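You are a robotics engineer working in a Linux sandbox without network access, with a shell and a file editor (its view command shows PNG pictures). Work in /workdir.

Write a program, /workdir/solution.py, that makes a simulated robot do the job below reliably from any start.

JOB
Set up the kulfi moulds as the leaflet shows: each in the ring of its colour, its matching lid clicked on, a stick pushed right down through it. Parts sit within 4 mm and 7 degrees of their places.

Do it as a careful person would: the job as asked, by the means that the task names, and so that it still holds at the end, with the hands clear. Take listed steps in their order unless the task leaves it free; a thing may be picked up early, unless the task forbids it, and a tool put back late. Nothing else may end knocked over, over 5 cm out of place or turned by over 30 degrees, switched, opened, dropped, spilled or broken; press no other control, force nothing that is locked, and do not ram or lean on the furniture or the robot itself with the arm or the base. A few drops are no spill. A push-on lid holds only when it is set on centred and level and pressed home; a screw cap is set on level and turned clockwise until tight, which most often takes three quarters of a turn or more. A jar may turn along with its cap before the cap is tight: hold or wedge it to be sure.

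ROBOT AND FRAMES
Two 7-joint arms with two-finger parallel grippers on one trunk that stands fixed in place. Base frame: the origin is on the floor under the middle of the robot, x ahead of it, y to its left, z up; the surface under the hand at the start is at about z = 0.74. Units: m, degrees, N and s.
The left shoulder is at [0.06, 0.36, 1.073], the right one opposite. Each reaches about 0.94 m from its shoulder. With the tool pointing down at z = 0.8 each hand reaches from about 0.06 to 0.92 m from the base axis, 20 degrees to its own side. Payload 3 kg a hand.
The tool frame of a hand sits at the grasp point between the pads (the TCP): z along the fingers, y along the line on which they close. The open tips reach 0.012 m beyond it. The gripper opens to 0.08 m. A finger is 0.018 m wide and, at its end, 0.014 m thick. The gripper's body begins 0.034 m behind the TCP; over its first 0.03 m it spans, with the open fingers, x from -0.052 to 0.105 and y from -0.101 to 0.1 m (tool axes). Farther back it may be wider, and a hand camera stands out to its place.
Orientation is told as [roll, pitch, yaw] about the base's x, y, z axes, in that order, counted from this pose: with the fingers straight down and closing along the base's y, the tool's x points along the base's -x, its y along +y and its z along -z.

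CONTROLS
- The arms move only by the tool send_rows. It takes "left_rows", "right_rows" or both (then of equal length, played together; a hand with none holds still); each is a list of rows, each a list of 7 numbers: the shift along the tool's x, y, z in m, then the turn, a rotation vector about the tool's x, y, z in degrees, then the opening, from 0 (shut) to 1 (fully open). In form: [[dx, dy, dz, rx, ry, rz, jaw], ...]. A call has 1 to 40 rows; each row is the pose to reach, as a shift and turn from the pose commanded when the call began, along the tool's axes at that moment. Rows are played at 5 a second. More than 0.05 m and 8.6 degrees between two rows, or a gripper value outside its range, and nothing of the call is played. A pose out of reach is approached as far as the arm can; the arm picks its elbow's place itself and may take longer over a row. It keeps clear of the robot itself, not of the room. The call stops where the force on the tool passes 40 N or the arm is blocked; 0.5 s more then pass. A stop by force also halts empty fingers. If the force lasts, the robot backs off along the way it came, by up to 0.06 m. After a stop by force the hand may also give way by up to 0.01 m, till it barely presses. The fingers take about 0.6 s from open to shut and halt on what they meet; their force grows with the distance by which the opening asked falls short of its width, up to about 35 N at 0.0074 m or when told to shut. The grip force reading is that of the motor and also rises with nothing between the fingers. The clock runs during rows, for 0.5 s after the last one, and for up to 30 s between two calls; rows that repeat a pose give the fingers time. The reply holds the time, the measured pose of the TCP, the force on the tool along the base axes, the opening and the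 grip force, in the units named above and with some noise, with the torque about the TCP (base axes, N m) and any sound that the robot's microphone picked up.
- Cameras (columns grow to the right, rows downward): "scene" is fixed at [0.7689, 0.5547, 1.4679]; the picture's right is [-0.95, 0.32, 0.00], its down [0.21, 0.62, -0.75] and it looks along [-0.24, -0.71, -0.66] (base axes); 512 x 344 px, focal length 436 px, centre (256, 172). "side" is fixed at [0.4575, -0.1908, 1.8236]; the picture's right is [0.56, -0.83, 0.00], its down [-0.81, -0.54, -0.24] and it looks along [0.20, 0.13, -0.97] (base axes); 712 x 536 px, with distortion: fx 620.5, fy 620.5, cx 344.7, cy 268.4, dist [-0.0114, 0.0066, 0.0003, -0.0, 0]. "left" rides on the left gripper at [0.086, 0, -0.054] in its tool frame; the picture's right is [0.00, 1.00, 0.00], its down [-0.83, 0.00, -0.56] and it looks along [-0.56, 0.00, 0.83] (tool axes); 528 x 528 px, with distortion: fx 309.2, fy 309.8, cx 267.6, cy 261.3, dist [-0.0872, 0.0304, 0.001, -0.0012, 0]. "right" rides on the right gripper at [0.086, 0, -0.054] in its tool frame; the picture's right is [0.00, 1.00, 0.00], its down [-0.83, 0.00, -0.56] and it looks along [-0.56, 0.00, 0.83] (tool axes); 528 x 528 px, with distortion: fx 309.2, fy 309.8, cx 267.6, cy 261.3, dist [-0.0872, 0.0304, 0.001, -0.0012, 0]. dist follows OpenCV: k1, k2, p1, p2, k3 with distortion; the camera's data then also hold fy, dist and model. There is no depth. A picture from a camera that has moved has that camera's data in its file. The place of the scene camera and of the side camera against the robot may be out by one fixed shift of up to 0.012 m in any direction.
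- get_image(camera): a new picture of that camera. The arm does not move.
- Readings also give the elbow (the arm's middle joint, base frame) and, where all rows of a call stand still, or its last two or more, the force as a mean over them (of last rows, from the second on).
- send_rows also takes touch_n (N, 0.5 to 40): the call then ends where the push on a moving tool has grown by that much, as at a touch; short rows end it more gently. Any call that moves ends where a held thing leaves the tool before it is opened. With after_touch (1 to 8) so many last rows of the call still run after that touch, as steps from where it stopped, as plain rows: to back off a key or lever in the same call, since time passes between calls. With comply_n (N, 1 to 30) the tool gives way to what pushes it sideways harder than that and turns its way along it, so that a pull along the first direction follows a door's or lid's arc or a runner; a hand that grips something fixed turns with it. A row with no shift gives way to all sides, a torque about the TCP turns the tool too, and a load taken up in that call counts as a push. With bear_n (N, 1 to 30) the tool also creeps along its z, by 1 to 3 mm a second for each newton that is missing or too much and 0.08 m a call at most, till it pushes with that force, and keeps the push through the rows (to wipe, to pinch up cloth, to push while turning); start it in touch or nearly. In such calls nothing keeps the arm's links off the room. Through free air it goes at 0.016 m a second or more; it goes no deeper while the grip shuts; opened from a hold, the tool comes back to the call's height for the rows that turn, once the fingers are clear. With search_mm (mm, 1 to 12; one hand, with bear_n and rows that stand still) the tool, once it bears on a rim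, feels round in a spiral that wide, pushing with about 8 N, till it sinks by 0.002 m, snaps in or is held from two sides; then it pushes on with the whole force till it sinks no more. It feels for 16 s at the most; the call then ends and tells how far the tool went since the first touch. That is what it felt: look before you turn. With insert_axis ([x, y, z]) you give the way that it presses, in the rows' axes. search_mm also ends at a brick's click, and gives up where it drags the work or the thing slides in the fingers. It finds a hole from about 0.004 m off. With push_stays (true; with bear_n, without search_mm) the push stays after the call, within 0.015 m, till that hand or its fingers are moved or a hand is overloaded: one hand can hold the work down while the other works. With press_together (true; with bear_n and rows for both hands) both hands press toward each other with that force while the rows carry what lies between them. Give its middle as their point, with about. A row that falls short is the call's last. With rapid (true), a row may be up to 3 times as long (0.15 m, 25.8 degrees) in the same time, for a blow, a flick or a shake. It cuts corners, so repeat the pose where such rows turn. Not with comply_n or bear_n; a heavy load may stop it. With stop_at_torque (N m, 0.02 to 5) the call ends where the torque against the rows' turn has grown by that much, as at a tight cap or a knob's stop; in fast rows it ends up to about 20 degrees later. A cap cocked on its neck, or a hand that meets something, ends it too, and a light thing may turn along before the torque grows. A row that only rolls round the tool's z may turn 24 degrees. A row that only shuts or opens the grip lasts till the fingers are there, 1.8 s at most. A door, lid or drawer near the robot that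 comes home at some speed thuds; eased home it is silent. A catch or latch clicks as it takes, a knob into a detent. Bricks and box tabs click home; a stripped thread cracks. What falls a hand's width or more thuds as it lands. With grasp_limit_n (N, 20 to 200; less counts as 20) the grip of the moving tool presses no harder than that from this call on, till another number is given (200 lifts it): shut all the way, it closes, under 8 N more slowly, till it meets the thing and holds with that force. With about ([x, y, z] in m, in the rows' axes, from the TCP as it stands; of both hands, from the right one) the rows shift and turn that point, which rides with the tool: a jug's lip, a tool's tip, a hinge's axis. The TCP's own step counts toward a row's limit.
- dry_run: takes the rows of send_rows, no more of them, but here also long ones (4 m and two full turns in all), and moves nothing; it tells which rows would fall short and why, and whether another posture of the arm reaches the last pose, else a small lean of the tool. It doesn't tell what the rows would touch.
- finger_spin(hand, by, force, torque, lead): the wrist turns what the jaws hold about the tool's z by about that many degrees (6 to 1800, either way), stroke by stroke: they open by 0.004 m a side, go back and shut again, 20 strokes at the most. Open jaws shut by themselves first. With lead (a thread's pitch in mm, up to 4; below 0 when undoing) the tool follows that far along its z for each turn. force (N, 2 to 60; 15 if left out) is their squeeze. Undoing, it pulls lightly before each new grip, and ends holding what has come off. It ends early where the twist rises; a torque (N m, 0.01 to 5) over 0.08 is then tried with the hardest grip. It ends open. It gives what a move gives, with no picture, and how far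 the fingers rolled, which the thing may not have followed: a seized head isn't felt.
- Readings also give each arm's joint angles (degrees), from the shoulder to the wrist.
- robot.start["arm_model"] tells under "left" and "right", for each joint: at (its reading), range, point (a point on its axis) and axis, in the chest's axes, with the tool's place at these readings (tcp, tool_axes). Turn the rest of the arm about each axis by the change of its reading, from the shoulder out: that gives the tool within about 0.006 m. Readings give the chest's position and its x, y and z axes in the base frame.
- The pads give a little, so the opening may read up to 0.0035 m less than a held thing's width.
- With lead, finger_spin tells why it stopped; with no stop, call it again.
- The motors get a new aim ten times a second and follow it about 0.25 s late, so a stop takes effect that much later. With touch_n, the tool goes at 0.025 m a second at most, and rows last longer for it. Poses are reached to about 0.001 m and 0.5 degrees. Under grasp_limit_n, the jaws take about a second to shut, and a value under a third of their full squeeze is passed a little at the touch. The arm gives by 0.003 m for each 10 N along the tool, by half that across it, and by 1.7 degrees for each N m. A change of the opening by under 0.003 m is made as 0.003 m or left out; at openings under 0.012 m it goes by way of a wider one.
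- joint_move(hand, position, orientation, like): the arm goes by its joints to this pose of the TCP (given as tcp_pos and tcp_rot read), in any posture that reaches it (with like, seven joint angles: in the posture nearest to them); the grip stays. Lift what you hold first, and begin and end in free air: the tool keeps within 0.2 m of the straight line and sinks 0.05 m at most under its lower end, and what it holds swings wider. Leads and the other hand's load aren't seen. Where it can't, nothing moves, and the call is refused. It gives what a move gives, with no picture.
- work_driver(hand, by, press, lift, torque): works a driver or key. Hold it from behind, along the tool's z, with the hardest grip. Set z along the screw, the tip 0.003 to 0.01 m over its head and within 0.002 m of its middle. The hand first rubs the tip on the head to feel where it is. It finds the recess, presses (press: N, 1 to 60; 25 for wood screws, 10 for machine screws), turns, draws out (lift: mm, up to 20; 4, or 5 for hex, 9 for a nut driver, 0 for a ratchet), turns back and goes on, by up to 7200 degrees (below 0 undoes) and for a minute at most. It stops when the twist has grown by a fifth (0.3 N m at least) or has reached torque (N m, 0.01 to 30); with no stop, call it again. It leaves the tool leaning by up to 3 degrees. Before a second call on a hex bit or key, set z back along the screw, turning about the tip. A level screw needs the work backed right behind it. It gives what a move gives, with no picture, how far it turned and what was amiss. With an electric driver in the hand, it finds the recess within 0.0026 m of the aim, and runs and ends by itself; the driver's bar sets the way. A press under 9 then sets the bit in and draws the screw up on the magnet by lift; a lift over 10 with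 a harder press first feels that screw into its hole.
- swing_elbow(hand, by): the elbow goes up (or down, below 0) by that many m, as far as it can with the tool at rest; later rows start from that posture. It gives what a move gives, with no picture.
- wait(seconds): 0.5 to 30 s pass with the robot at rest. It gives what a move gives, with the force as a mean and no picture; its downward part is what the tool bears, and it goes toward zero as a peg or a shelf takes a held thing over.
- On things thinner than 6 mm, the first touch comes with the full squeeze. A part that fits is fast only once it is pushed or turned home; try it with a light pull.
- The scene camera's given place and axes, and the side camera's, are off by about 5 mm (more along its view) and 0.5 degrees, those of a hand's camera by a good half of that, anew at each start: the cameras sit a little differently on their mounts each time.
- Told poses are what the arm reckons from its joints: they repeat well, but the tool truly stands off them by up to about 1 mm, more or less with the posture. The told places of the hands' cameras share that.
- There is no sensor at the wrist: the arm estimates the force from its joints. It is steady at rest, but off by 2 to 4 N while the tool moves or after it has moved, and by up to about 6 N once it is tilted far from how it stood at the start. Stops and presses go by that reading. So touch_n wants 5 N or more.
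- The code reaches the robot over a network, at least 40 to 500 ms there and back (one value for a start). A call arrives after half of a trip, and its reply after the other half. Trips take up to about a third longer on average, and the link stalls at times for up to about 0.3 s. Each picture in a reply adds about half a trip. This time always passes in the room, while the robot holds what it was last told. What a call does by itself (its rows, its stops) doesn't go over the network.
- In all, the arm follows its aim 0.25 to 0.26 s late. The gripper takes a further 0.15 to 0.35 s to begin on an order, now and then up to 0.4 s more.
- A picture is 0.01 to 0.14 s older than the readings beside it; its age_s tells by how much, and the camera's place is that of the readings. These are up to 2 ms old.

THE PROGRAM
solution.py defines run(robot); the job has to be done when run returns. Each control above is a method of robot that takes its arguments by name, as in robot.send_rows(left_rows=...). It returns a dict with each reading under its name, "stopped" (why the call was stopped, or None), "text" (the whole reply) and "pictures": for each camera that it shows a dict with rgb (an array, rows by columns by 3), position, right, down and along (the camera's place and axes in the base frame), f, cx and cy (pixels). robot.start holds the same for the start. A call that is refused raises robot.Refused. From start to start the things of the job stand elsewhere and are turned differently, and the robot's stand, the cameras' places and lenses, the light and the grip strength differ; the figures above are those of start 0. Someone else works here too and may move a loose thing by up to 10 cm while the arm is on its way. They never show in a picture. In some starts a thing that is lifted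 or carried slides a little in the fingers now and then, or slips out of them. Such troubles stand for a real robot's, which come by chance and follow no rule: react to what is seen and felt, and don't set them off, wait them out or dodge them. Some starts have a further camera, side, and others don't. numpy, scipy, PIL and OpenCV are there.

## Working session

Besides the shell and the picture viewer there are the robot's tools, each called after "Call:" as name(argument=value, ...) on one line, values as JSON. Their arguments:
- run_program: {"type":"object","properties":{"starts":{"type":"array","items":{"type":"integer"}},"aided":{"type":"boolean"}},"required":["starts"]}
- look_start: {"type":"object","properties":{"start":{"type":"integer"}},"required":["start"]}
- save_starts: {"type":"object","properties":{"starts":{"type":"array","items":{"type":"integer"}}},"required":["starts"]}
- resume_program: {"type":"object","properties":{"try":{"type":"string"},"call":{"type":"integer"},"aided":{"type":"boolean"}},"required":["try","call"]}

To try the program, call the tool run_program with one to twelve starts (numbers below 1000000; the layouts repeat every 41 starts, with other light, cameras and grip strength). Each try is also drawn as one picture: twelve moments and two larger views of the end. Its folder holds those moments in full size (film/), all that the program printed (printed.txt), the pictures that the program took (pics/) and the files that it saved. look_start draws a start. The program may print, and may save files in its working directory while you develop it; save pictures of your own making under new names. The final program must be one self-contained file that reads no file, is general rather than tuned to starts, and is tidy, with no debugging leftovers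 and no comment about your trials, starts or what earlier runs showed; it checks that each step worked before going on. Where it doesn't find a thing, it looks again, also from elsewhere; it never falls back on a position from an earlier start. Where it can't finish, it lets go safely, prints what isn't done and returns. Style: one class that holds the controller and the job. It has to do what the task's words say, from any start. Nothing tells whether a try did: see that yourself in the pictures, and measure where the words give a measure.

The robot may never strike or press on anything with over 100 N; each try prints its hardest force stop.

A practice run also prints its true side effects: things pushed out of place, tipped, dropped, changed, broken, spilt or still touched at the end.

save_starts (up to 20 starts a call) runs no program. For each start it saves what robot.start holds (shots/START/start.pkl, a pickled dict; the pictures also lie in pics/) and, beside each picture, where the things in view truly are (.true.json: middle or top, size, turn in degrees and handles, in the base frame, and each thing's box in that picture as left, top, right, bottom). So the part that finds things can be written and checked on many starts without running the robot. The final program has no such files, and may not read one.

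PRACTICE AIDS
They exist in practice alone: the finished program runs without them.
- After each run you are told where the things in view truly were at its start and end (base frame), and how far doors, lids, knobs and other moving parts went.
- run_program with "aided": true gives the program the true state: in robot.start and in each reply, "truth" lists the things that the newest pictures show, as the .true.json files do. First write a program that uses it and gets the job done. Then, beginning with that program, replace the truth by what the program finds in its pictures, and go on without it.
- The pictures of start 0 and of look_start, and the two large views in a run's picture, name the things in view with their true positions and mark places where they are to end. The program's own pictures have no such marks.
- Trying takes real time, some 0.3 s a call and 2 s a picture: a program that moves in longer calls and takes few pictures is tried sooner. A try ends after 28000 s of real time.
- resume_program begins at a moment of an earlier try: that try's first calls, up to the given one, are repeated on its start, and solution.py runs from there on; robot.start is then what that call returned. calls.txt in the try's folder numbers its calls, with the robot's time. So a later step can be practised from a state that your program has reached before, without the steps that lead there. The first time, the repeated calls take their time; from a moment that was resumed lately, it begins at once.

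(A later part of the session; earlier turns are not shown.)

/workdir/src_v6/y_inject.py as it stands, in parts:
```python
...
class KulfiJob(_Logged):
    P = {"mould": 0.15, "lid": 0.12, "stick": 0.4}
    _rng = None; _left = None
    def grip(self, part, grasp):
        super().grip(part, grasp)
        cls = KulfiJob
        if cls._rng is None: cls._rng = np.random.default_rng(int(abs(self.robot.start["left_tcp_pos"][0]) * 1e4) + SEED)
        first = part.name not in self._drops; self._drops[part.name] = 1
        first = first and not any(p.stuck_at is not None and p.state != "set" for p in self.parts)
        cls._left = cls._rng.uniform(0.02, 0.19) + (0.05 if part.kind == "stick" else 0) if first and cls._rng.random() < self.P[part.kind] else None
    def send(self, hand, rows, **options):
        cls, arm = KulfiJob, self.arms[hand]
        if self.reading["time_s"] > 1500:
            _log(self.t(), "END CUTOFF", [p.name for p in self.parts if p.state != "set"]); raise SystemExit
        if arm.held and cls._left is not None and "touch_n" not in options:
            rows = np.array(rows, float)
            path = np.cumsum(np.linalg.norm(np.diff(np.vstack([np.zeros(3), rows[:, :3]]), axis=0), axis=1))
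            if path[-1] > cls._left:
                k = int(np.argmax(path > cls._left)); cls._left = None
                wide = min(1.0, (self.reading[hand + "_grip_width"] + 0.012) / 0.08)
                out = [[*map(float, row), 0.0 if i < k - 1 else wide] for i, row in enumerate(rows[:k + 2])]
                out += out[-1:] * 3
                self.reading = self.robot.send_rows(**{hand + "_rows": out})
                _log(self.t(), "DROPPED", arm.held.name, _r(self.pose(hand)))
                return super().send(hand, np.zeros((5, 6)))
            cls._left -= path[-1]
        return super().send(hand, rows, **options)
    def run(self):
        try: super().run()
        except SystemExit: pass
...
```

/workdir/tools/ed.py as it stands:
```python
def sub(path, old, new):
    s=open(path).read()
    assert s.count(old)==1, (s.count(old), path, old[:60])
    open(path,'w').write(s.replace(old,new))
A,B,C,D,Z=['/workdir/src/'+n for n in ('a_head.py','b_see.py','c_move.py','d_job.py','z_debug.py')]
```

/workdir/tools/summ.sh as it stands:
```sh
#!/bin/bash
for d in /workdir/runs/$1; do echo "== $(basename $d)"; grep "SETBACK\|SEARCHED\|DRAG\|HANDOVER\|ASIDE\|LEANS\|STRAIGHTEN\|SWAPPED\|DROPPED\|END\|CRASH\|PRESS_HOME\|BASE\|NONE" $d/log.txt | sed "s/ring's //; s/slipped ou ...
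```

```bash
cd /workdir; tools/summ.sh '025_*' 200 | grep -v "PLAN.*NONE\|slipped\|HANDOVER" | sed 's/END CUTOFF \["green lid.*/END ok/; s/true tilt.*\((.*\)/\1/' | cut -c1-190
```

```text
== 025_start10
 116.7 DROPPED yellow mould [0.6565, 0.0204, 0.9172, -32.6007, -0.4]
SEARCHED yellow mould loose [0.6242, 0.0698, 0.7869] lean 9 az -6 err [-5.8, 0.8, 0.9] true tilt 0 11s
 182.9 DROPPED red mould [0.7387, 0.043, 0.9183, -36.0258, 7.4001]
SEARCHED red mould loose [0.7744, 0.0717, 0.7858] lean 4 az 179 err [1.4, -0.3, -0.2] true tilt 0 13s
 284.2 DROPPED pink mould [0.6084, 0.1754, 0.9171, -18.3007, -0.2]
SEARCHED pink mould loose [0.6023, 0.2371, 0.7866] lean 1 az 165 err [0.3, 0.1, 0.6] true tilt 0 13s
 367.7 END ok
== 025_start14
 109.6 DROPPED yellow mould [0.6372, 0.0678, 0.9167, -40.0997, -0.1]
SEARCHED yellow mould loose [0.5726, 0.0941, 0.8148] lean 76 az -126 err [-0.4, 0.1, -0.2] true tilt 76 12s
PLAN yellow mould left BASE depth 0.037 aside 0.0 yaw -126 tilt 0 pitch 76   0.8s
 206.2 DROPPED red mould [0.6494, 0.1084, 0.9192, -40.2003, 0.1]
SEARCHED red mould loose [0.6699, 0.1389, 0.8348] lean 1 az 42 err [-0.1, -1.1, 0.8] true tilt 0 13s
 266.6 DROPPED purple mould [0.6404, 0.1728, 0.9243, -14.5997, 0.1]
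SEARCHED purple mould loose [0.6464, 0.2541, 0.7686] lean 85 az 93 err [0.4, -0.9, 0.6] true tilt 84 10s
PLAN purple mould left BASE depth 0.027 aside 0.0 yaw -77 tilt 0 pitch -85   0.5s
ASIDE purple mould
SEARCHED purple mould loose [0.4409, 0.122, 0.759] lean 85 az 56 err [-0.1, -1.0, 1.0] true tilt 84 11s
PLAN purple mould left BASE depth 0.037 aside 0.0 yaw 46 tilt 0 pitch 85   0.3s
 407.1 DROPPED pink mould [0.5773, 0.0997, 0.918, -32.6, 0.4]
SEARCHED pink mould loose [0.5725, 0.1437, 0.8346] lean 1 az -96 err [-0.5, -0.3, 0.6] true tilt 0 30s
 486.4 DROPPED blue mould [0.7249, 0.2584, 0.9245, -14.4, 0.0]
SEARCHED blue mould loose [0.7601, 0.2492, 0.7684] lean 85 az -93 err [0.1, -0.8, 1.4] true tilt 84 11s
PLAN blue mould left BASE depth 0.037 aside 0.0 yaw -93 tilt 0 pitch 85   0.3s
 556.3 END ok
== 025_start18
  74.0 DROPPED green mould [0.654, 0.1445, 0.9163, 8.399, -0.3]
SEARCHED green mould loose [0.7043, 0.0609, 0.7681] lean 85 az -79 err [0.3, 0.9, 0.1] true tilt 84 27s
DRAG push 0.0 green mould loose [0.7043, 0.0609, 0.7681] lean 85 az -79 err [0.3, 0.9, 0.1] ('right', 0.0, [0.711, -0.001, 0.796, 0.0, 14.0], [-0.008, 0.15, -0.0]) 6.4s
SEARCHED green mould loose [0.7072, 0.0675, 0.7688] lean 85 az -80 err [-0.8, 0.5, 0.8] true tilt 84 12s
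DRAG push 0.0 green mould loose [0.7072, 0.0675, 0.7688] lean 85 az -80 err [-0.8, 0.5, 0.8] ('left', 0.0, [0.713, 0.005, 0.796, 0.0, 14.0], [-0.005, 0.15, -0.0]) 6.4s
SEARCHED green mould loose [0.7038, 0.0782, 0.7683] lean 85 az -83 err [-0.2, 1.2, 0.3] true tilt 84 12s
DRAG push 0.0 green mould loose [0.7038, 0.0782, 0.7683] lean 85 az -83 err [-0.2, 1.2, 0.3] ('left', 0.0, [0.707, 0.016, 0.796, 0.0, 14.0], [0.003, 0.1, -0.0]) 5.6s
SEARCHED green mould loose [0.7037, 0.0972, 0.7677] lean 86 az -87 err [-0.3, 1.2, 0.7] true tilt 84 14s
PLAN green mould left BASE depth 0.024619114523591244 aside 0.0 yaw -85 tilt 10 pitch 96  ["red ring's mould"] 1.3s
ASIDE red mould
 246.0 DROPPED red mould [0.6471, 0.1458, 0.9172, -37.6997, 0.2]
SEARCHED red mould loose [0.6167, 0.1945, 0.7682] lean 86 az -176 err [-0.3, 0.5, 0.2] true tilt 84 13s
PLAN green mould left BASE depth 0.02314718661872493 aside 0.0 yaw -86 tilt 9 pitch 95   0.7s
SEARCHED purple mould loose [0.7516, 0.2288, 0.7689] lean 85 az -42 err [-0.4, 0.8, 0.9] true tilt 84 25s
PLAN red mould left BASE depth 0.037 aside 0.0 yaw -176 tilt 0 pitch 86   0.6s
PLAN purple mould left BASE depth 0.027 aside 0.0 yaw -72 tilt -14 pitch 70   0.6s
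 513.9 SETBACK the purple mould could not be made out in the fingers
 517.6 SETBACK the purple mould could not be made out in the fingers
 521.2 SETBACK the purple mould could not be made out in the fingers
ASIDE purple mould
 585.7 DROPPED pink mould [0.5763, 0.1375, 0.9181, -21.7003, 0.1]
SEARCHED pink mould loose [0.5715, 0.1391, 0.7707] lean 81 az -93 err [0.5, 1.1, 0.7] true tilt 81 16s
PLAN pink mould left BASE depth 0.037 aside 0.0 yaw -93 tilt 0 pitch 81   0.2s
 698.9 END ok
== 025_start2
 104.8 DROPPED yellow mould [0.6213, -0.0209, 0.9175, -35.5, 0.0]
SEARCHED yellow mould loose [0.6212, -0.0223, 0.8343] lean 1 az 64 err [0.2, 0.7, 0.3] true tilt 0 29s
 183.9 DROPPED red mould [0.6884, -0.0017, 0.9171, -40.0, 0.0]
SEARCHED red mould loose [0.7137, 0.0245, 0.786] lean 0 az 41 err [-0.3, -0.5, 0.0] true tilt 0 12s
SEARCHED red mould loose [0.7142, 0.0246, 0.7865] lean 0 az -137 err [-0.8, -0.4, 0.5] true tilt 0 13s
 292.7 DROPPED pink mould [0.5712, 0.0765, 0.9176, -26.6998, 0.1]
SEARCHED pink mould loose [0.5299, 0.089, 0.768] lean 85 az -140 err [-0.1, -0.0, 1.0] true tilt 86 11s
PLAN pink mould left BASE depth 0.037 aside 0.0 yaw -130 tilt 0 pitch 85   0.3s
 392.0 DROPPED blue mould [0.7076, 0.084, 0.9233, -20.199, -0.3]
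SEARCHED blue mould loose [0.7418, 0.1145, 0.786] lean 0 az 43 err [-0.2, -1.5, -0.0] true tilt 0 10s
 443.1 END ok
== 025_start26
  84.2 DROPPED green mould [0.6894, 0.1069, 0.9178, 9.7984, 0.3]
SEARCHED green mould loose [0.6868, 0.1364, 0.7856] lean 0 az 171 err [-0.2, -0.6, -0.4] true tilt 0 12s
 144.5 DROPPED yellow mould [0.6043, 0.1526, 0.9178, -2.6, -0.0]
SEARCHED yellow mould loose [0.5926, 0.1738, 0.7865] lean 0 az 75 err [-0.4, -1.2, 0.5] true tilt 0 11s
 235.8 DROPPED purple mould [0.66, 0.1061, 0.9228, -17.8007, -0.2]
SEARCHED purple mould loose [0.6683, 0.1629, 0.786] lean 0 az -49 err [0.3, -1.1, 0.0] true tilt 0 49s
 337.1 DROPPED pink mould [0.6241, 0.1451, 0.918, -23.0014, 0.4]
SEARCHED pink mould loose [0.6288, 0.1493, 0.7689] lean 84 az -83 err [-0.2, -0.7, 0.9] true tilt 84 11s
PLAN pink mould left BASE depth 0.037 aside 0.0 yaw -83 tilt 0 pitch 84   0.3s
 450.3 END ok
== 025_start30
  79.8 DROPPED green mould [0.701, 0.0999, 0.9178, -14.7997, -0.1]
SEARCHED green mould loose [0.6414, 0.1484, 0.7677] lean 84 az -161 err [0.4, 0.4, -0.3] true tilt 84 12s
PLAN green mould left BASE depth 0.037 aside 0.0 yaw -131 tilt 7 pitch 90  ["yellow ring's mould", "purple ring's mould", "pink ring's mould"] 1.3s
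ASIDE yellow mould
 114.6 DROPPED yellow mould [0.476, 0.1115, 0.9164, -121.0037, -0.7]
SEARCHED yellow mould loose [0.4481, 0.0902, 0.7597] lean 85 az 151 err [0.1, 0.2, 0.7] true tilt 84 10s
PLAN green mould left BASE depth 0.037 aside 0.0 yaw -131 tilt 7 pitch 90  ["purple ring's mould", "pink ring's mould"] 1.4s
ASIDE purple mould
 148.2 DROPPED purple mould [0.5491, 0.2142, 0.9169, -63.5003, -0.1]
SEARCHED purple mould loose [0.5721, 0.2101, 0.7863] lean 1 az 9 err [0.1, 0.1, 0.3] true tilt 0 17s
PLAN green mould left BASE depth 0.037 aside 0.0 yaw -131 tilt 7 pitch 90  ["purple ring's mould", "pink ring's mould"] 1.4s
ASIDE purple mould
PLAN green mould left BASE depth 0.037 aside 0.0 yaw -131 tilt 7 pitch 90  ["pink ring's mould"] 1.4s
ASIDE pink mould
 218.9 DROPPED pink mould [0.5709, 0.1545, 0.9181, -46.9017, 0.5]
SEARCHED pink mould loose [0.508, 0.1439, 0.7602] lean 85 az -132 err [-0.0, 0.9, 1.2] true tilt 84 13s
PLAN green mould left BASE depth 0.037 aside 0.0 yaw -131 tilt 7 pitch 90   0.9s
 292.6 SETBACK the green mould could not be made out in the fingers
 296.4 SETBACK the green mould could not be made out in the fingers
 300.1 SETBACK the green mould could not be made out in the fingers
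ASIDE green mould
PLAN yellow mould right BASE depth 0.037 aside 0.0 yaw 151 tilt 0 pitch 85  ["pink ring's mould"] 0.9s
PLAN pink mould left BASE depth 0.027 aside 0.0 yaw -102 tilt 0 pitch 85   0.7s
ASIDE pink mould
PLAN yellow mould left BASE depth 0.037 aside 0.0 yaw -209 tilt 0 pitch 85   0.4s
 441.8 SETBACK the yellow mould could not be lined up
SEARCHED pink mould loose [0.4679, -0.0773, 0.7594] lean 84 az -140 err [0.9, -0.3, 1.4] true tilt 84 10s
 495.2 DROPPED red mould [0.7188, 0.0819, 0.9172, -42.5, 0.0]
SEARCHED red mould loose [0.7117, 0.1324, 0.7675] lean 85 az -167 err [0.7, 0.4, 0.5] true tilt 84 12s
DRAG push 0.0 red mould loose [0.7117, 0.1324, 0.7675] lean 85 az -167 err [0.7, 0.4, 0.5] ('left', 0.08, [0.755, 0.171, 0.779, -160.0, -14.0], [-0.06, 0.007, 0.0]) 7.9s
SEARCHED red mould loose [0.6629, 0.1299, 0.7681] lean 85 az -161 err [-0.1, -0.1, 1.1] true tilt 84 11s
DRAG push 0.0 red mould loose [0.6629, 0.1299, 0.7681] lean 85 az -161 err [-0.1, -0.1, 1.1] ('left', 0.08, [0.571, 0.078, 0.791, -30.0, 0.0], [0.023, 0.019, -0.0]) 9.2s
SEARCHED red mould loose [0.6696, 0.1315, 0.768] lean 85 az -166 err [0.6, 0.5, 1.0] true tilt 84 10s
DRAG push 0.0 red mould loose [0.6696, 0.1315, 0.768] lean 85 az -166 err [0.6, 0.5, 1.0] ('left', 0.0, [0.744, 0.139, 0.78, -70.0, 0.0], [-0.149, -0.015, 0.0]) 6.2s
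SEARCHED red mould loose [0.6311, 0.1233, 0.7673] lean 85 az -161 err [0.1, 0.3, 0.3] true tilt 84 13s
DRAG push 0.0 red mould loose [0.6311, 0.1233, 0.7673] lean 85 az -161 err [0.1, 0.3, 0.3] ('left', 0.0, [0.696, 0.136, 0.78, -80.0, 0.0], [-0.147, -0.03, 0.0]) 6.5s
SEARCHED red mould loose [0.497, 0.1027, 0.7589] lean 85 az -170 err [-0.0, 0.7, 0.9] true tilt 84 10s
PLAN red mould left BASE depth 0.037 aside 0.0 yaw -170 tilt 0 pitch 85   0.5s
PLAN pink mould left BASE depth 0.037 aside 0.0 yaw -140 tilt 0 pitch 84   0.3s
 883.1 DROPPED blue mould [0.7401, 0.1856, 0.9231, -17.5, 0.0]
SEARCHED blue mould loose [0.7416, 0.1893, 0.7858] lean 0 az -91 err [0.6, 0.3, -0.2] true tilt 0 10s
 937.1 END ok
== 025_start5
 107.7 DROPPED yellow mould [0.6726, 0.0588, 0.9169, 2.7, 0.0]
SEARCHED yellow mould loose [0.6625, 0.0756, 0.8348] lean 2 az 50 err [-1.5, -1.4, 0.8] true tilt 0 23s
 200.8 DROPPED purple mould [0.6739, 0.0643, 0.9236, -24.299, -0.3]
SEARCHED purple mould loose [0.686, 0.1233, 0.7866] lean 1 az -100 err [-0.0, 0.3, 0.6] true tilt 0 73s
 314.5 DROPPED pink mould [0.5887, 0.2301, 0.9173, -17.9007, -0.1]
SEARCHED pink mould loose [0.5798, 0.2737, 0.7863] lean 1 az 163 err [-0.2, -0.3, 0.3] true tilt 0 12s
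 375.9 DROPPED blue mould [0.7594, 0.1903, 0.9233, -19.9997, 0.2]
SEARCHED blue mould loose [0.8268, 0.1817, 0.7685] lean 85 az -76 err [-0.2, -0.3, 0.5] true tilt 84 11s
PLAN blue mould left BASE depth 0.027 aside 0.0 yaw -66 tilt 7 pitch 92   0.3s
 449.1 END ok
== 025_start6
  75.4 DROPPED green mould [0.6519, 0.1616, 0.918, -13.5003, 0.2]
SEARCHED green mould loose [0.4797, 0.2047, 0.7632] lean 93 az 174 err [-0.3, -0.3, 0.2] true tilt 91 23s
PLAN green mould left BASE depth 0.037 aside 0.0 yaw -166 tilt -21 pitch 72   1.2s
SEARCHED purple mould loose [0.6079, 0.1907, 0.7686] lean 85 az -149 err [-0.1, -0.3, 0.6] true tilt 84 22s
 232.9 DROPPED red mould [0.6681, 0.1243, 0.918, -53.2, 0.0]
SEARCHED red mould loose [0.7377, 0.1706, 0.7677] lean 87 az 29 err [-0.3, -0.4, 0.7] true tilt 84 12s
DRAG push 0.0 red mould loose [0.7377, 0.1706, 0.7677] lean 87 az 29 err [-0.3, -0.4, 0.7] true tilt 84 None 13.5s
DRAG push 0.0075 red mould loose [0.7377, 0.1706, 0.7677] lean 87 az 29 err [-0.3, -0.4, 0.7] true tilt 84 None 13.4s
DRAG push -0.0075 red mould loose [0.7377, 0.1706, 0.7677] lean 87 az 29 err [-0.3, -0.4, 0.7] true tilt 84 None 11.8s
DRAG press 0.0 red mould loose [0.7377, 0.1706, 0.7677] lean 87 az 29 err [-0.3, -0.4, 0.7] ('left', 0.0, [0.766, 0.186, 0.803, 50.0, 0.0], [0.008, 0.029, 0.0]) 7.4s
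SEARCHED red mould loose [0.7303, 0.1838, 0.7677] lean 85 az 23 err [-0.7, -1.2, 0.7] true tilt 84 11s
PLAN red mould left BASE depth 0.037 aside 0.0 yaw 3 tilt 0 pitch 85  ["blue ring's mould"] 0.8s
ASIDE blue mould
 321.5 DROPPED blue mould [0.6123, 0.2127, 0.9177, -65.5995, 0.3]
SEARCHED blue mould loose [0.6541, 0.2305, 0.7858] lean 0 az -14 err [0.1, -0.5, -0.2] true tilt 0 10s
PLAN red mould left BASE depth 0.037 aside 0.0 yaw 3 tilt 0 pitch 85   0.5s
PLAN purple mould left BASE depth 0.027 aside 0.0 yaw -139 tilt 28 pitch 113  ["blue ring's mould"] 1.1s
ASIDE blue mould
PLAN purple mould left BASE depth 0.027 aside 0.0 yaw -139 tilt 28 pitch 113   0.7s
SEARCHED purple mould loose [0.589, 0.2338, 0.7679] lean 85 az -164 err [0.0, -0.2, -0.1] true tilt 84 10s
PLAN purple mould left BASE depth 0.037 aside 0.0 yaw -164 tilt 0 pitch 85   0.5s
 543.9 DROPPED pink mould [0.5666, 0.1899, 0.9178, -21.9009, 0.5]
SEARCHED pink mould loose [0.5617, 0.2318, 0.7861] lean 0 az -163 err [-0.3, -0.2, 0.1] true tilt 0 10s
 613.4 END ok
```

```bash
cd /workdir; grep -A7 "^DRAG" runs/025_start18/log.txt | grep -v "PARK\|look\|UNTW" | sed 's/q \[[^]]*\]//' | cut -c1-150; grep -B3 "could not be made out in the fingers\|could not be lined" runs/025_start18/log.txt runs/025_start30/log.txt | grep "look\|GRIP" | cut -c1-170
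```

```text
DRAG push 0.0 green ring's mould loose [0.7043, 0.0609, 0.7681] lean 85 az -79 err [0.3, 0.9, 0.1] true tilt 84 ('right', 0.0, [0.711, -0.001, 0.796, 
 115.6  send l 17 [0.399, 0.4493, 1.0507] [0.2, 0.2] F [0.4, -1.7, -1.2] w 0.08 0.1     
 120.9  send r 19 [0.7133, -0.0036, 0.8569] [-0.3, 14.1] F [-0.1, 0.1, 1.1] w 0.0 18.7     
 122.1  send r 3 [0.7117, -0.0016, 0.8364] [0.1, 14.3] F [-0.5, 1.0, 0.9] w 0.0 19.4     
 125.2  send r 12 [0.7119, -0.0011, 0.7964] [0.1, 14.3] F [-0.3, 1.3, 1.7] w 0.0 19.5   5.0  
 127.0  send r 40 [0.7108, 0.0147, 0.7963] [0.1, 14.3] F [-0.8, -0.4, 0.9] w 0.0 19.6   9.0 STOP stopped in row 6 (right hand): the force on the tool 
 129.6  send r 6 [0.7104, 0.0142, 0.8363] [0.1, 14.3] F [-0.5, -0.5, 0.0] w 0.0 20.0     
--
DRAG push 0.0 green ring's mould loose [0.7072, 0.0675, 0.7688] lean 85 az -80 err [-0.8, 0.5, 0.8] true tilt 84 ('left', 0.0, [0.713, 0.005, 0.796, 0
 156.5  send r 17 [0.4553, -0.3498, 1.029] [29.1, 0.4] F [0.1, -0.1, 1.7] w 0.0798 0.1     
 158.2  send r 5 [0.4007, -0.4499, 1.0505] [0.3, -0.4] F [0.1, -1.0, 0.9] w 0.0798 0.1     
 162.5  send l 18 [0.713, 0.0058, 0.8549] [0.0, 14.0] F [0.0, -1.9, 1.3] w 0.0 7.3     
 163.7  send l 3 [0.7139, 0.0054, 0.8364] [0.1, 14.1] F [-0.2, -1.2, 1.9] w 0.0 7.3     
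 166.8  send l 12 [0.7136, 0.0055, 0.7968] [0.1, 14.0] F [0.9, -0.7, 0.4] w 0.0 7.2   5.0  
 168.9  send l 40 [0.7132, 0.0259, 0.7971] [0.1, 14.0] F [1.6, -1.5, -1.1] w 0.0 7.0   9.0 STOP stopped in row 7 (left hand): the force on the tool ch
--
DRAG push 0.0 green ring's mould loose [0.7038, 0.0782, 0.7683] lean 85 az -83 err [-0.2, 1.2, 0.3] true tilt 84 ('left', 0.0, [0.707, 0.016, 0.796, 0
 198.9  send l 16 [0.7066, 0.0186, 0.9069] [-7.3, 13.0] F [1.1, 0.9, 0.3] w 0.0 20.2     
 200.0  send l 2 [0.7055, 0.0158, 0.9046] [-0.2, 13.8] F [1.1, -0.3, 0.5] w 0.0 20.1     
 201.8  send l 6 [0.7078, 0.0158, 0.8369] [0.2, 14.2] F [1.0, -0.3, 1.8] w 0.0 20.5     
 204.9  send l 12 [0.7075, 0.0167, 0.7966] [0.2, 14.2] F [0.8, -0.9, 0.9] w 0.0 19.9   5.0  
 207.3  send l 27 [0.7077, 0.0446, 0.7967] [0.2, 14.1] F [2.3, 0.0, -1.2] w 0.0 21.1   9.0 STOP stopped in row 9 (left hand): the force on the tool ch
 209.2  send l 6 [0.708, 0.0444, 0.8356] [0.2, 14.2] F [0.9, -1.2, 0.2] w 0.0 21.0     
 210.7  send l 4 [0.708, 0.0438, 0.9047] [0.2, 14.4] F [1.2, -1.5, -0.7] w 0.0798 0.1     
runs/025_start18/log.txt- 513.9  look 65 right
runs/025_start18/log.txt-GRIP purple ring's mould support 0.22 dfoot [0.0, 0.0, 0.0] dpitch 0.0 lean 0.0 err [2.3, -1.6, -2.1] true tilt 5
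runs/025_start18/log.txt- 517.6  look 66 right
runs/025_start18/log.txt-GRIP purple ring's mould support 0.24 dfoot [0.0, 0.0, 0.0] dpitch 0.0 lean 0.0 err [2.0, -1.8, -1.8] true tilt 5
runs/025_start18/log.txt- 521.2  look 67 right
runs/025_start18/log.txt-GRIP purple ring's mould support 0.23 dfoot [0.0, 0.0, 0.0] dpitch 0.0 lean 0.0 err [2.9, -1.4, -2.1] true tilt 5
runs/025_start30/log.txt- 292.6  look 39 right
runs/025_start30/log.txt-GRIP green ring's mould support 0.32 dfoot [0.0, 0.0, 0.0] dpitch 0.0 lean 0.0 err [-0.2, 2.3, -0.3] true tilt 5
runs/025_start30/log.txt- 296.4  look 40 right
runs/025_start30/log.txt-GRIP green ring's mould support 0.32 dfoot [0.0, 0.0, 0.0] dpitch 0.0 lean 0.0 err [0.3, 2.5, -0.8] true tilt 5
runs/025_start30/log.txt- 300.1  look 41 right
runs/025_start30/log.txt-GRIP green ring's mould support 0.27 dfoot [0.0, 0.0, 0.0] dpitch 0.0 lean 0.0 err [-0.2, 1.7, -1.0] true tilt 5
runs/025_start30/log.txt- 441.8  look 59 right
runs/025_start30/log.txt-GRIP yellow ring's mould support 0.56 dfoot [2.0, -0.5, -0.7] dpitch 1.0 lean 1.5 err [2.0, 0.2, 0.6] true tilt 2
```

```bash
cd /workdir; cp -r src src_v7; cp src/y_inject.py src/y_sticks.py; python3 - <<'EOF'
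exec(open('tools/ed.py').read())
F='/workdir/src/y_sticks.py'
sub(F,'"mould": 0.15, "lid": 0.12, "stick": 0.4','"mould": 0.0, "lid": 0.0, "stick": 0.35')
sub(F,'uniform(0.02, 0.19)','uniform(0.09, 0.17)')
sub(F,'> 1500','> 2200')
EOF
tools/build.sh src/y_sticks.py
```

```text
1935 clean.py
```

Call:
run_program(starts=[3,7,13,19,25,29], aided=true)

```text
start 3: the program ran to its end; ended at 2201 s after 1053 calls; force stops 1, the hardest at 40 N; side effects: none; picture: runs/026_start3/film.png
truly, at the start (base frame, m): red mould middle [0.714, 0.092, 0.786], turned 176.0 degrees; bamboo stick middle [0.765, 0.04, 0.812], turned -90.0 degrees; yellow mould middle [0.53, 0.125, 0.786], turned 46.0 degrees; bamboo stick middle [0.765, 0.0, 0.812], turned -90.0 degrees; green mould middle [0.674, 0.251, 0.786], turned -50.0 degrees; bamboo stick middle [0.765, -0.04, 0.812], turned -90.0 degrees; blue mould middle [0.82, 0.238, 0.786], turned 119.0 degrees; bamboo stick middle [0.765, -0.08, 0.812], turned -90.0 degrees; pink mould middle [0.571, 0.261, 0.786], turned -10.0 degrees; bamboo stick middle [0.765, -0.12, 0.812], turned -90.0 degrees; purple mould middle [0.645, 0.1, 0.786], turned 29.0 degrees; bamboo stick middle [0.765, -0.16, 0.812], turned -90.0 degrees; red mould lid middle [0.589, -0.369, 0.761], turned 88.0 degrees; yellow mould lid middle [0.742, -0.202, 0.761], turned 95.0 degrees; green mould lid middle [0.665, -0.225, 0.761], turned 18.0 degrees; blue mould lid middle [0.562, -0.223, 0.761], turned 141.0 degrees
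truly, at the end (base frame, m): red mould middle [0.642, 0.01, 0.792], turned 136.0 degrees; bamboo stick middle [0.574, -0.127, 0.82], turned -78.0 degrees; yellow mould middle [0.642, -0.059, 0.792], turned 34.0 degrees; bamboo stick middle [0.642, 0.01, 0.82], turned -118.0 degrees; green mould middle [0.642, -0.127, 0.792], turned -82.0 degrees; bamboo stick middle [0.642, -0.059, 0.82], turned -114.0 degrees; blue mould middle [0.573, 0.009, 0.792], turned 90.0 degrees; bamboo stick middle [0.688, -0.012, 0.751], turned -7.0 degrees; pink mould middle [0.574, -0.059, 0.792], turned -64.0 degrees; bamboo stick middle [0.642, -0.127, 0.82], turned -124.0 degrees; purple mould middle [0.574, -0.127, 0.792], turned 40.0 degrees; bamboo stick middle [0.726, -0.14, 0.751], turned 22.0 degrees; red mould lid middle [0.642, 0.01, 0.834], turned 128.0 degrees; yellow mould lid middle [0.642, -0.059, 0.834], turned -147.0 degrees; green mould lid middle [0.642, -0.127, 0.834], turned -36.0 degrees; blue mould lid middle [0.573, 0.009, 0.834], turned 119.0 degrees
Setback: the green ring's stick slipped out of the fingers
Setback: the yellow ring's stick slipped out of the fingers
Setback: the purple ring's stick slipped out of the fingers
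Setback: the pink ring's stick was not found
Setback: the fingers did not close on the pink ring's stick
Setback: the pink ring's stick was not found
Setback: the pink ring's stick was not found
Setback: the fingers did not close on the blue ring's stick

start 7: the program ran to its end; ended at 2204 s after 1072 calls; force stops 0; side effects: none; picture: runs/026_start7/film.png
truly, at the start (base frame, m): red mould middle [0.746, 0.23, 0.786], turned -90.0 degrees; bamboo stick middle [0.765, 0.14, 0.812], turned -90.0 degrees; yellow mould middle [0.522, 0.241, 0.786], turned -117.0 degrees; bamboo stick middle [0.765, 0.1, 0.812], turned -90.0 degrees; green mould middle [0.667, 0.33, 0.786], turned -40.0 degrees; bamboo stick middle [0.765, 0.06, 0.812], turned -90.0 degrees; blue mould middle [0.778, 0.365, 0.786], turned -64.0 degrees; bamboo stick middle [0.765, 0.02, 0.812], turned -90.0 degrees; pink mould middle [0.564, 0.338, 0.786], turned 31.0 degrees; bamboo stick middle [0.765, -0.02, 0.812], turned -90.0 degrees; purple mould middle [0.639, 0.231, 0.786], turned -168.0 degrees; bamboo stick middle [0.765, -0.06, 0.812], turned -90.0 degrees; red mould lid middle [0.537, -0.246, 0.761], turned 46.0 degrees; yellow mould lid middle [0.786, -0.133, 0.761], turned 48.0 degrees; green mould lid middle [0.646, -0.132, 0.761], turned 76.0 degrees; blue mould lid middle [0.53, -0.155, 0.761], turned -92.0 degrees
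truly, at the end (base frame, m): red mould middle [0.642, 0.111, 0.792], turned -106.0 degrees; bamboo stick middle [0.689, 0.043, 0.751], turned -4.0 degrees; yellow mould middle [0.643, 0.044, 0.792], turned -136.0 degrees; bamboo stick middle [0.578, -0.027, 0.82], turned -75.0 degrees; green mould middle [0.644, -0.025, 0.792], turned -70.0 degrees; bamboo stick middle [0.642, 0.111, 0.82], turned -64.0 degrees; blue mould middle [0.574, 0.11, 0.792], turned -102.0 degrees; bamboo stick middle [0.643, 0.044, 0.82], turned -91.0 degrees; pink mould middle [0.576, 0.042, 0.792], turned -9.0 degrees; bamboo stick middle [0.645, -0.025, 0.82], turned -113.0 degrees; purple mould middle [0.578, -0.027, 0.792], turned -174.0 degrees; bamboo stick middle [0.574, 0.11, 0.82], turned 113.0 degrees; red mould lid middle [0.642, 0.111, 0.834], turned 68.0 degrees; yellow mould lid middle [0.643, 0.044, 0.834], turned 110.0 degrees; green mould lid middle [0.644, -0.025, 0.834], turned 27.0 degrees; blue mould lid middle [0.574, 0.11, 0.834], turned -78.0 degrees
Setback: the green ring's stick slipped out of the fingers
Setback: the pink ring's stick slipped out of the fingers
Setback: the pink ring's stick was not found
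Setback: the pink ring's stick was not found
Setback: the blue ring's stick slipped out of the fingers
Setback: the fingers did not close on the blue ring's stick
Setback: the arm fell short
Setback: the fingers did not close on the pink ring's stick
Setback: the fingers did not close on the pink ring's stick
Setback: the fingers did not close on the pink ring's stick
Setback: the pink ring's stick was not found

start 13: the program ran to its end; ended at 860 s after 484 calls; force stops 0; side effects: none; picture: runs/026_start13/film.png
truly, at the start (base frame, m): red mould middle [0.789, 0.143, 0.786], turned -37.0 degrees; bamboo stick middle [0.815, 0.09, 0.812], turned -90.0 degrees; yellow mould middle [0.641, 0.155, 0.786], turned -72.0 degrees; bamboo stick middle [0.815, 0.05, 0.812], turned -90.0 degrees; green mould middle [0.772, 0.332, 0.786], turned 98.0 degrees; bamboo stick middle [0.815, 0.01, 0.812], turned -90.0 degrees; blue mould middle [0.842, 0.273, 0.786], turned 73.0 degrees; bamboo stick middle [0.815, -0.03, 0.812], turned -90.0 degrees; pink mould middle [0.638, 0.338, 0.786], turned 22.0 degrees; bamboo stick middle [0.815, -0.07, 0.812], turned -90.0 degrees; purple mould middle [0.687, 0.229, 0.786], turned 31.0 degrees; bamboo stick middle [0.815, -0.11, 0.812], turned -90.0 degrees; red mould lid middle [0.616, -0.29, 0.761], turned -90.0 degrees; yellow mould lid middle [0.822, -0.203, 0.761], turned -23.0 degrees; green mould lid middle [0.69, -0.2, 0.761], turned -13.0 degrees; blue mould lid middle [0.616, -0.2, 0.761], turned -90.0 degrees
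truly, at the end (base frame, m): red mould middle [0.701, 0.058, 0.792], turned -57.0 degrees; bamboo stick middle [0.633, 0.058, 0.82], turned -102.0 degrees; yellow mould middle [0.7, -0.01, 0.792], turned -44.0 degrees; bamboo stick middle [0.632, -0.01, 0.82], turned -76.0 degrees; green mould middle [0.7, -0.077, 0.792], turned 69.0 degrees; bamboo stick middle [0.633, -0.077, 0.82], turned -103.0 degrees; blue mould middle [0.633, 0.058, 0.792], turned 43.0 degrees; bamboo stick middle [0.701, 0.058, 0.82], turned -94.0 degrees; pink mould middle [0.632, -0.01, 0.792], turned -17.0 degrees; bamboo stick middle [0.7, -0.01, 0.82], turned -8.0 degrees; purple mould middle [0.633, -0.077, 0.792], turned 13.0 degrees; bamboo stick middle [0.7, -0.077, 0.82], turned -103.0 degrees; red mould lid middle [0.701, 0.058, 0.834], turned -61.0 degrees; yellow mould lid middle [0.7, -0.01, 0.834], turned -25.0 degrees; green mould lid middle [0.7, -0.077, 0.834], turned -68.0 degrees; blue mould lid middle [0.633, 0.058, 0.834], turned -90.0 degrees
Setback: the yellow ring's stick slipped out of the fingers
All six moulds are set up.

start 19: the program ran to its end; ended at 932 s after 494 calls; force stops 0; side effects: none; picture: runs/026_start19/film.png
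truly, at the start (base frame, m): red mould middle [0.726, 0.1, 0.786], turned 120.0 degrees; bamboo stick middle [0.765, 0.04, 0.812], turned -90.0 degrees; yellow mould middle [0.538, 0.136, 0.786], turned 52.0 degrees; bamboo stick middle [0.765, 0.0, 0.812], turned -90.0 degrees; green mould middle [0.627, 0.24, 0.786], turned 71.0 degrees; bamboo stick middle [0.765, -0.04, 0.812], turned -90.0 degrees; blue mould middle [0.806, 0.253, 0.786], turned 74.0 degrees; bamboo stick middle [0.765, -0.08, 0.812], turned -90.0 degrees; pink mould middle [0.546, 0.232, 0.786], turned 80.0 degrees; bamboo stick middle [0.765, -0.12, 0.812], turned -90.0 degrees; purple mould middle [0.656, 0.13, 0.786], turned -90.0 degrees; bamboo stick middle [0.765, -0.16, 0.812], turned -90.0 degrees; red mould lid middle [0.566, -0.34, 0.761], turned -90.0 degrees; yellow mould lid middle [0.725, -0.216, 0.761], turned 43.0 degrees; green mould lid middle [0.647, -0.211, 0.761], turned 92.0 degrees; blue mould lid middle [0.522, -0.264, 0.761], turned -69.0 degrees
truly, at the end (base frame, m): red mould middle [0.651, 0.008, 0.792], turned 101.0 degrees; bamboo stick middle [0.582, 0.008, 0.82], turned -102.0 degrees; yellow mould middle [0.652, -0.061, 0.793], turned 45.0 degrees; bamboo stick middle [0.583, -0.06, 0.82], turned -76.0 degrees; green mould middle [0.65, -0.127, 0.792], turned -175.0 degrees; bamboo stick middle [0.582, -0.127, 0.82], turned -50.0 degrees; blue mould middle [0.582, 0.008, 0.792], turned 49.0 degrees; bamboo stick middle [0.651, 0.008, 0.82], turned -114.0 degrees; pink mould middle [0.583, -0.06, 0.792], turned 62.0 degrees; bamboo stick middle [0.649, -0.061, 0.821], turned -116.0 degrees; purple mould middle [0.582, -0.127, 0.792], turned -111.0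 degrees; bamboo stick middle [0.65, -0.127, 0.82], turned -124.0 degrees; red mould lid middle [0.651, 0.008, 0.834], turned -48.0 degrees; yellow mould lid middle [0.65, -0.061, 0.834], turned 59.0 degrees; green mould lid middle [0.65, -0.127, 0.834], turned 22.0 degrees; blue mould lid middle [0.582, 0.008, 0.834], turned -33.0 degrees
Setback: the green ring's mould slipped out of the fingers
Setback: the purple ring's stick slipped out of the fingers
All six moulds are set up.

start 25: the program ran to its end; ended at 879 s after 526 calls; force stops 0; side effects: none; picture: runs/026_start25/film.png
truly, at the start (base frame, m): red mould middle [0.782, 0.179, 0.786], turned 43.0 degrees; bamboo stick middle [0.815, 0.09, 0.812], turned -90.0 degrees; yellow mould middle [0.633, 0.208, 0.786], turned -104.0 degrees; bamboo stick middle [0.815, 0.05, 0.812], turned -90.0 degrees; green mould middle [0.701, 0.297, 0.786], turned 156.0 degrees; bamboo stick middle [0.815, 0.01, 0.812], turned -90.0 degrees; blue mould middle [0.806, 0.318, 0.786], turned -178.0 degrees; bamboo stick middle [0.815, -0.03, 0.812], turned -90.0 degrees; pink mould middle [0.575, 0.286, 0.786], turned -171.0 degrees; bamboo stick middle [0.815, -0.07, 0.812], turned -90.0 degrees; purple mould middle [0.706, 0.18, 0.786], turned -90.0 degrees; bamboo stick middle [0.815, -0.11, 0.812], turned -90.0 degrees; red mould lid middle [0.616, -0.29, 0.761], turned -90.0 degrees; yellow mould lid middle [0.796, -0.2, 0.761], turned -90.0 degrees; green mould lid middle [0.717, -0.17, 0.761], turned -156.0 degrees; blue mould lid middle [0.616, -0.2, 0.761], turned -90.0 degrees
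truly, at the end (base frame, m): red mould middle [0.7, 0.058, 0.792], turned 21.0 degrees; bamboo stick middle [0.632, 0.058, 0.82], turned -102.0 degrees; yellow mould middle [0.701, -0.01, 0.792], turned -126.0 degrees; bamboo stick middle [0.633, -0.009, 0.82], turned 160.0 degrees; green mould middle [0.701, -0.077, 0.792], turned 126.0 degrees; bamboo stick middle [0.632, -0.077, 0.82], turned -103.0 degrees; blue mould middle [0.632, 0.058, 0.792], turned 142.0 degrees; bamboo stick middle [0.7, 0.058, 0.82], turned -94.0 degrees; pink mould middle [0.633, -0.009, 0.792], turned 28.0 degrees; bamboo stick middle [0.701, -0.01, 0.82], turned -104.0 degrees; purple mould middle [0.633, -0.077, 0.792], turned -112.0 degrees; bamboo stick middle [0.701, -0.077, 0.82], turned -104.0 degrees; red mould lid middle [0.7, 0.058, 0.834], turned -60.0 degrees; yellow mould lid middle [0.701, -0.01, 0.834], turned -70.0 degrees; green mould lid middle [0.701, -0.077, 0.834], turned 153.0 degrees; blue mould lid middle [0.632, 0.058, 0.834], turned -90.0 degrees
Setback: the pink ring's mould slipped out of the fingers
Setback: the yellow ring's lid slipped out of the fingers
Setback: the pink ring's stick slipped out of the fingers
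All six moulds are set up.

start 29: the program ran to its end; ended at 1683 s after 928 calls; force stops 0; side effects: none; picture: runs/026_start29/film.png
truly, at the start (base frame, m): red mould middle [0.784, 0.075, 0.786], turned 36.0 degrees; bamboo stick middle [0.766, -0.01, 0.811], turned -90.0 degrees; yellow mould middle [0.59, 0.099, 0.786], turned 10.0 degrees; bamboo stick middle [0.766, -0.05, 0.811], turned -90.0 degrees; green mould middle [0.653, 0.144, 0.786], turned -177.0 degrees; bamboo stick middle [0.766, -0.09, 0.811], turned -90.0 degrees; blue mould middle [0.775, 0.15, 0.786], turned -62.0 degrees; bamboo stick middle [0.766, -0.13, 0.811], turned -90.0 degrees; pink mould middle [0.542, 0.195, 0.786], turned -104.0 degrees; bamboo stick middle [0.766, -0.17, 0.811], turned -90.0 degrees; purple mould middle [0.694, 0.056, 0.786], turned -89.0 degrees; bamboo stick middle [0.766, -0.21, 0.811], turned -90.0 degrees; red mould lid middle [0.612, -0.46, 0.761], turned 4.0 degrees; yellow mould lid middle [0.744, -0.28, 0.761], turned 111.0 degrees; green mould lid middle [0.636, -0.302, 0.761], turned -86.0 degrees; blue mould lid middle [0.523, -0.322, 0.761], turned -103.0 degrees
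truly, at the end (base frame, m): red mould middle [0.65, -0.041, 0.792], turned 35.0 degrees; bamboo stick middle [0.582, -0.11, 0.82], turned -103.0 degrees; yellow mould middle [0.65, -0.109, 0.792], turned 1.0 degrees; bamboo stick middle [0.582, -0.177, 0.82], turned 58.0 degrees; green mould middle [0.651, -0.177, 0.792], turned 152.0 degrees; bamboo stick middle [0.65, -0.041, 0.82], turned 101.0 degrees; blue mould middle [0.583, -0.042, 0.792], turned -83.0 degrees; bamboo stick middle [0.65, -0.109, 0.82], turned -114.0 degrees; pink mould middle [0.582, -0.11, 0.792], turned -126.0 degrees; bamboo stick middle [0.583, -0.042, 0.82], turned 32.0 degrees; purple mould middle [0.582, -0.177, 0.792], turned -113.0 degrees; bamboo stick middle [0.651, -0.177, 0.82], turned -124.0 degrees; red mould lid middle [0.65, -0.041, 0.834], turned 56.0 degrees; yellow mould lid middle [0.65, -0.109, 0.834], turned 132.0 degrees; green mould lid middle [0.651, -0.177, 0.834], turned -129.0 degrees; blue mould lid middle [0.583, -0.042, 0.834], turned -73.0 degrees
Setback: the yellow ring's stick slipped out of the fingers
Setback: the red ring's stick slipped out of the fingers
Setback: the purple ring's stick slipped out of the fingers
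Setback: no hand can get at the blue ring's stick
Setback: the blue ring's stick was not found
Setback: the blue ring's stick was not found
Setback: the blue ring's stick slipped out of the fingers
All six moulds are set up.
```

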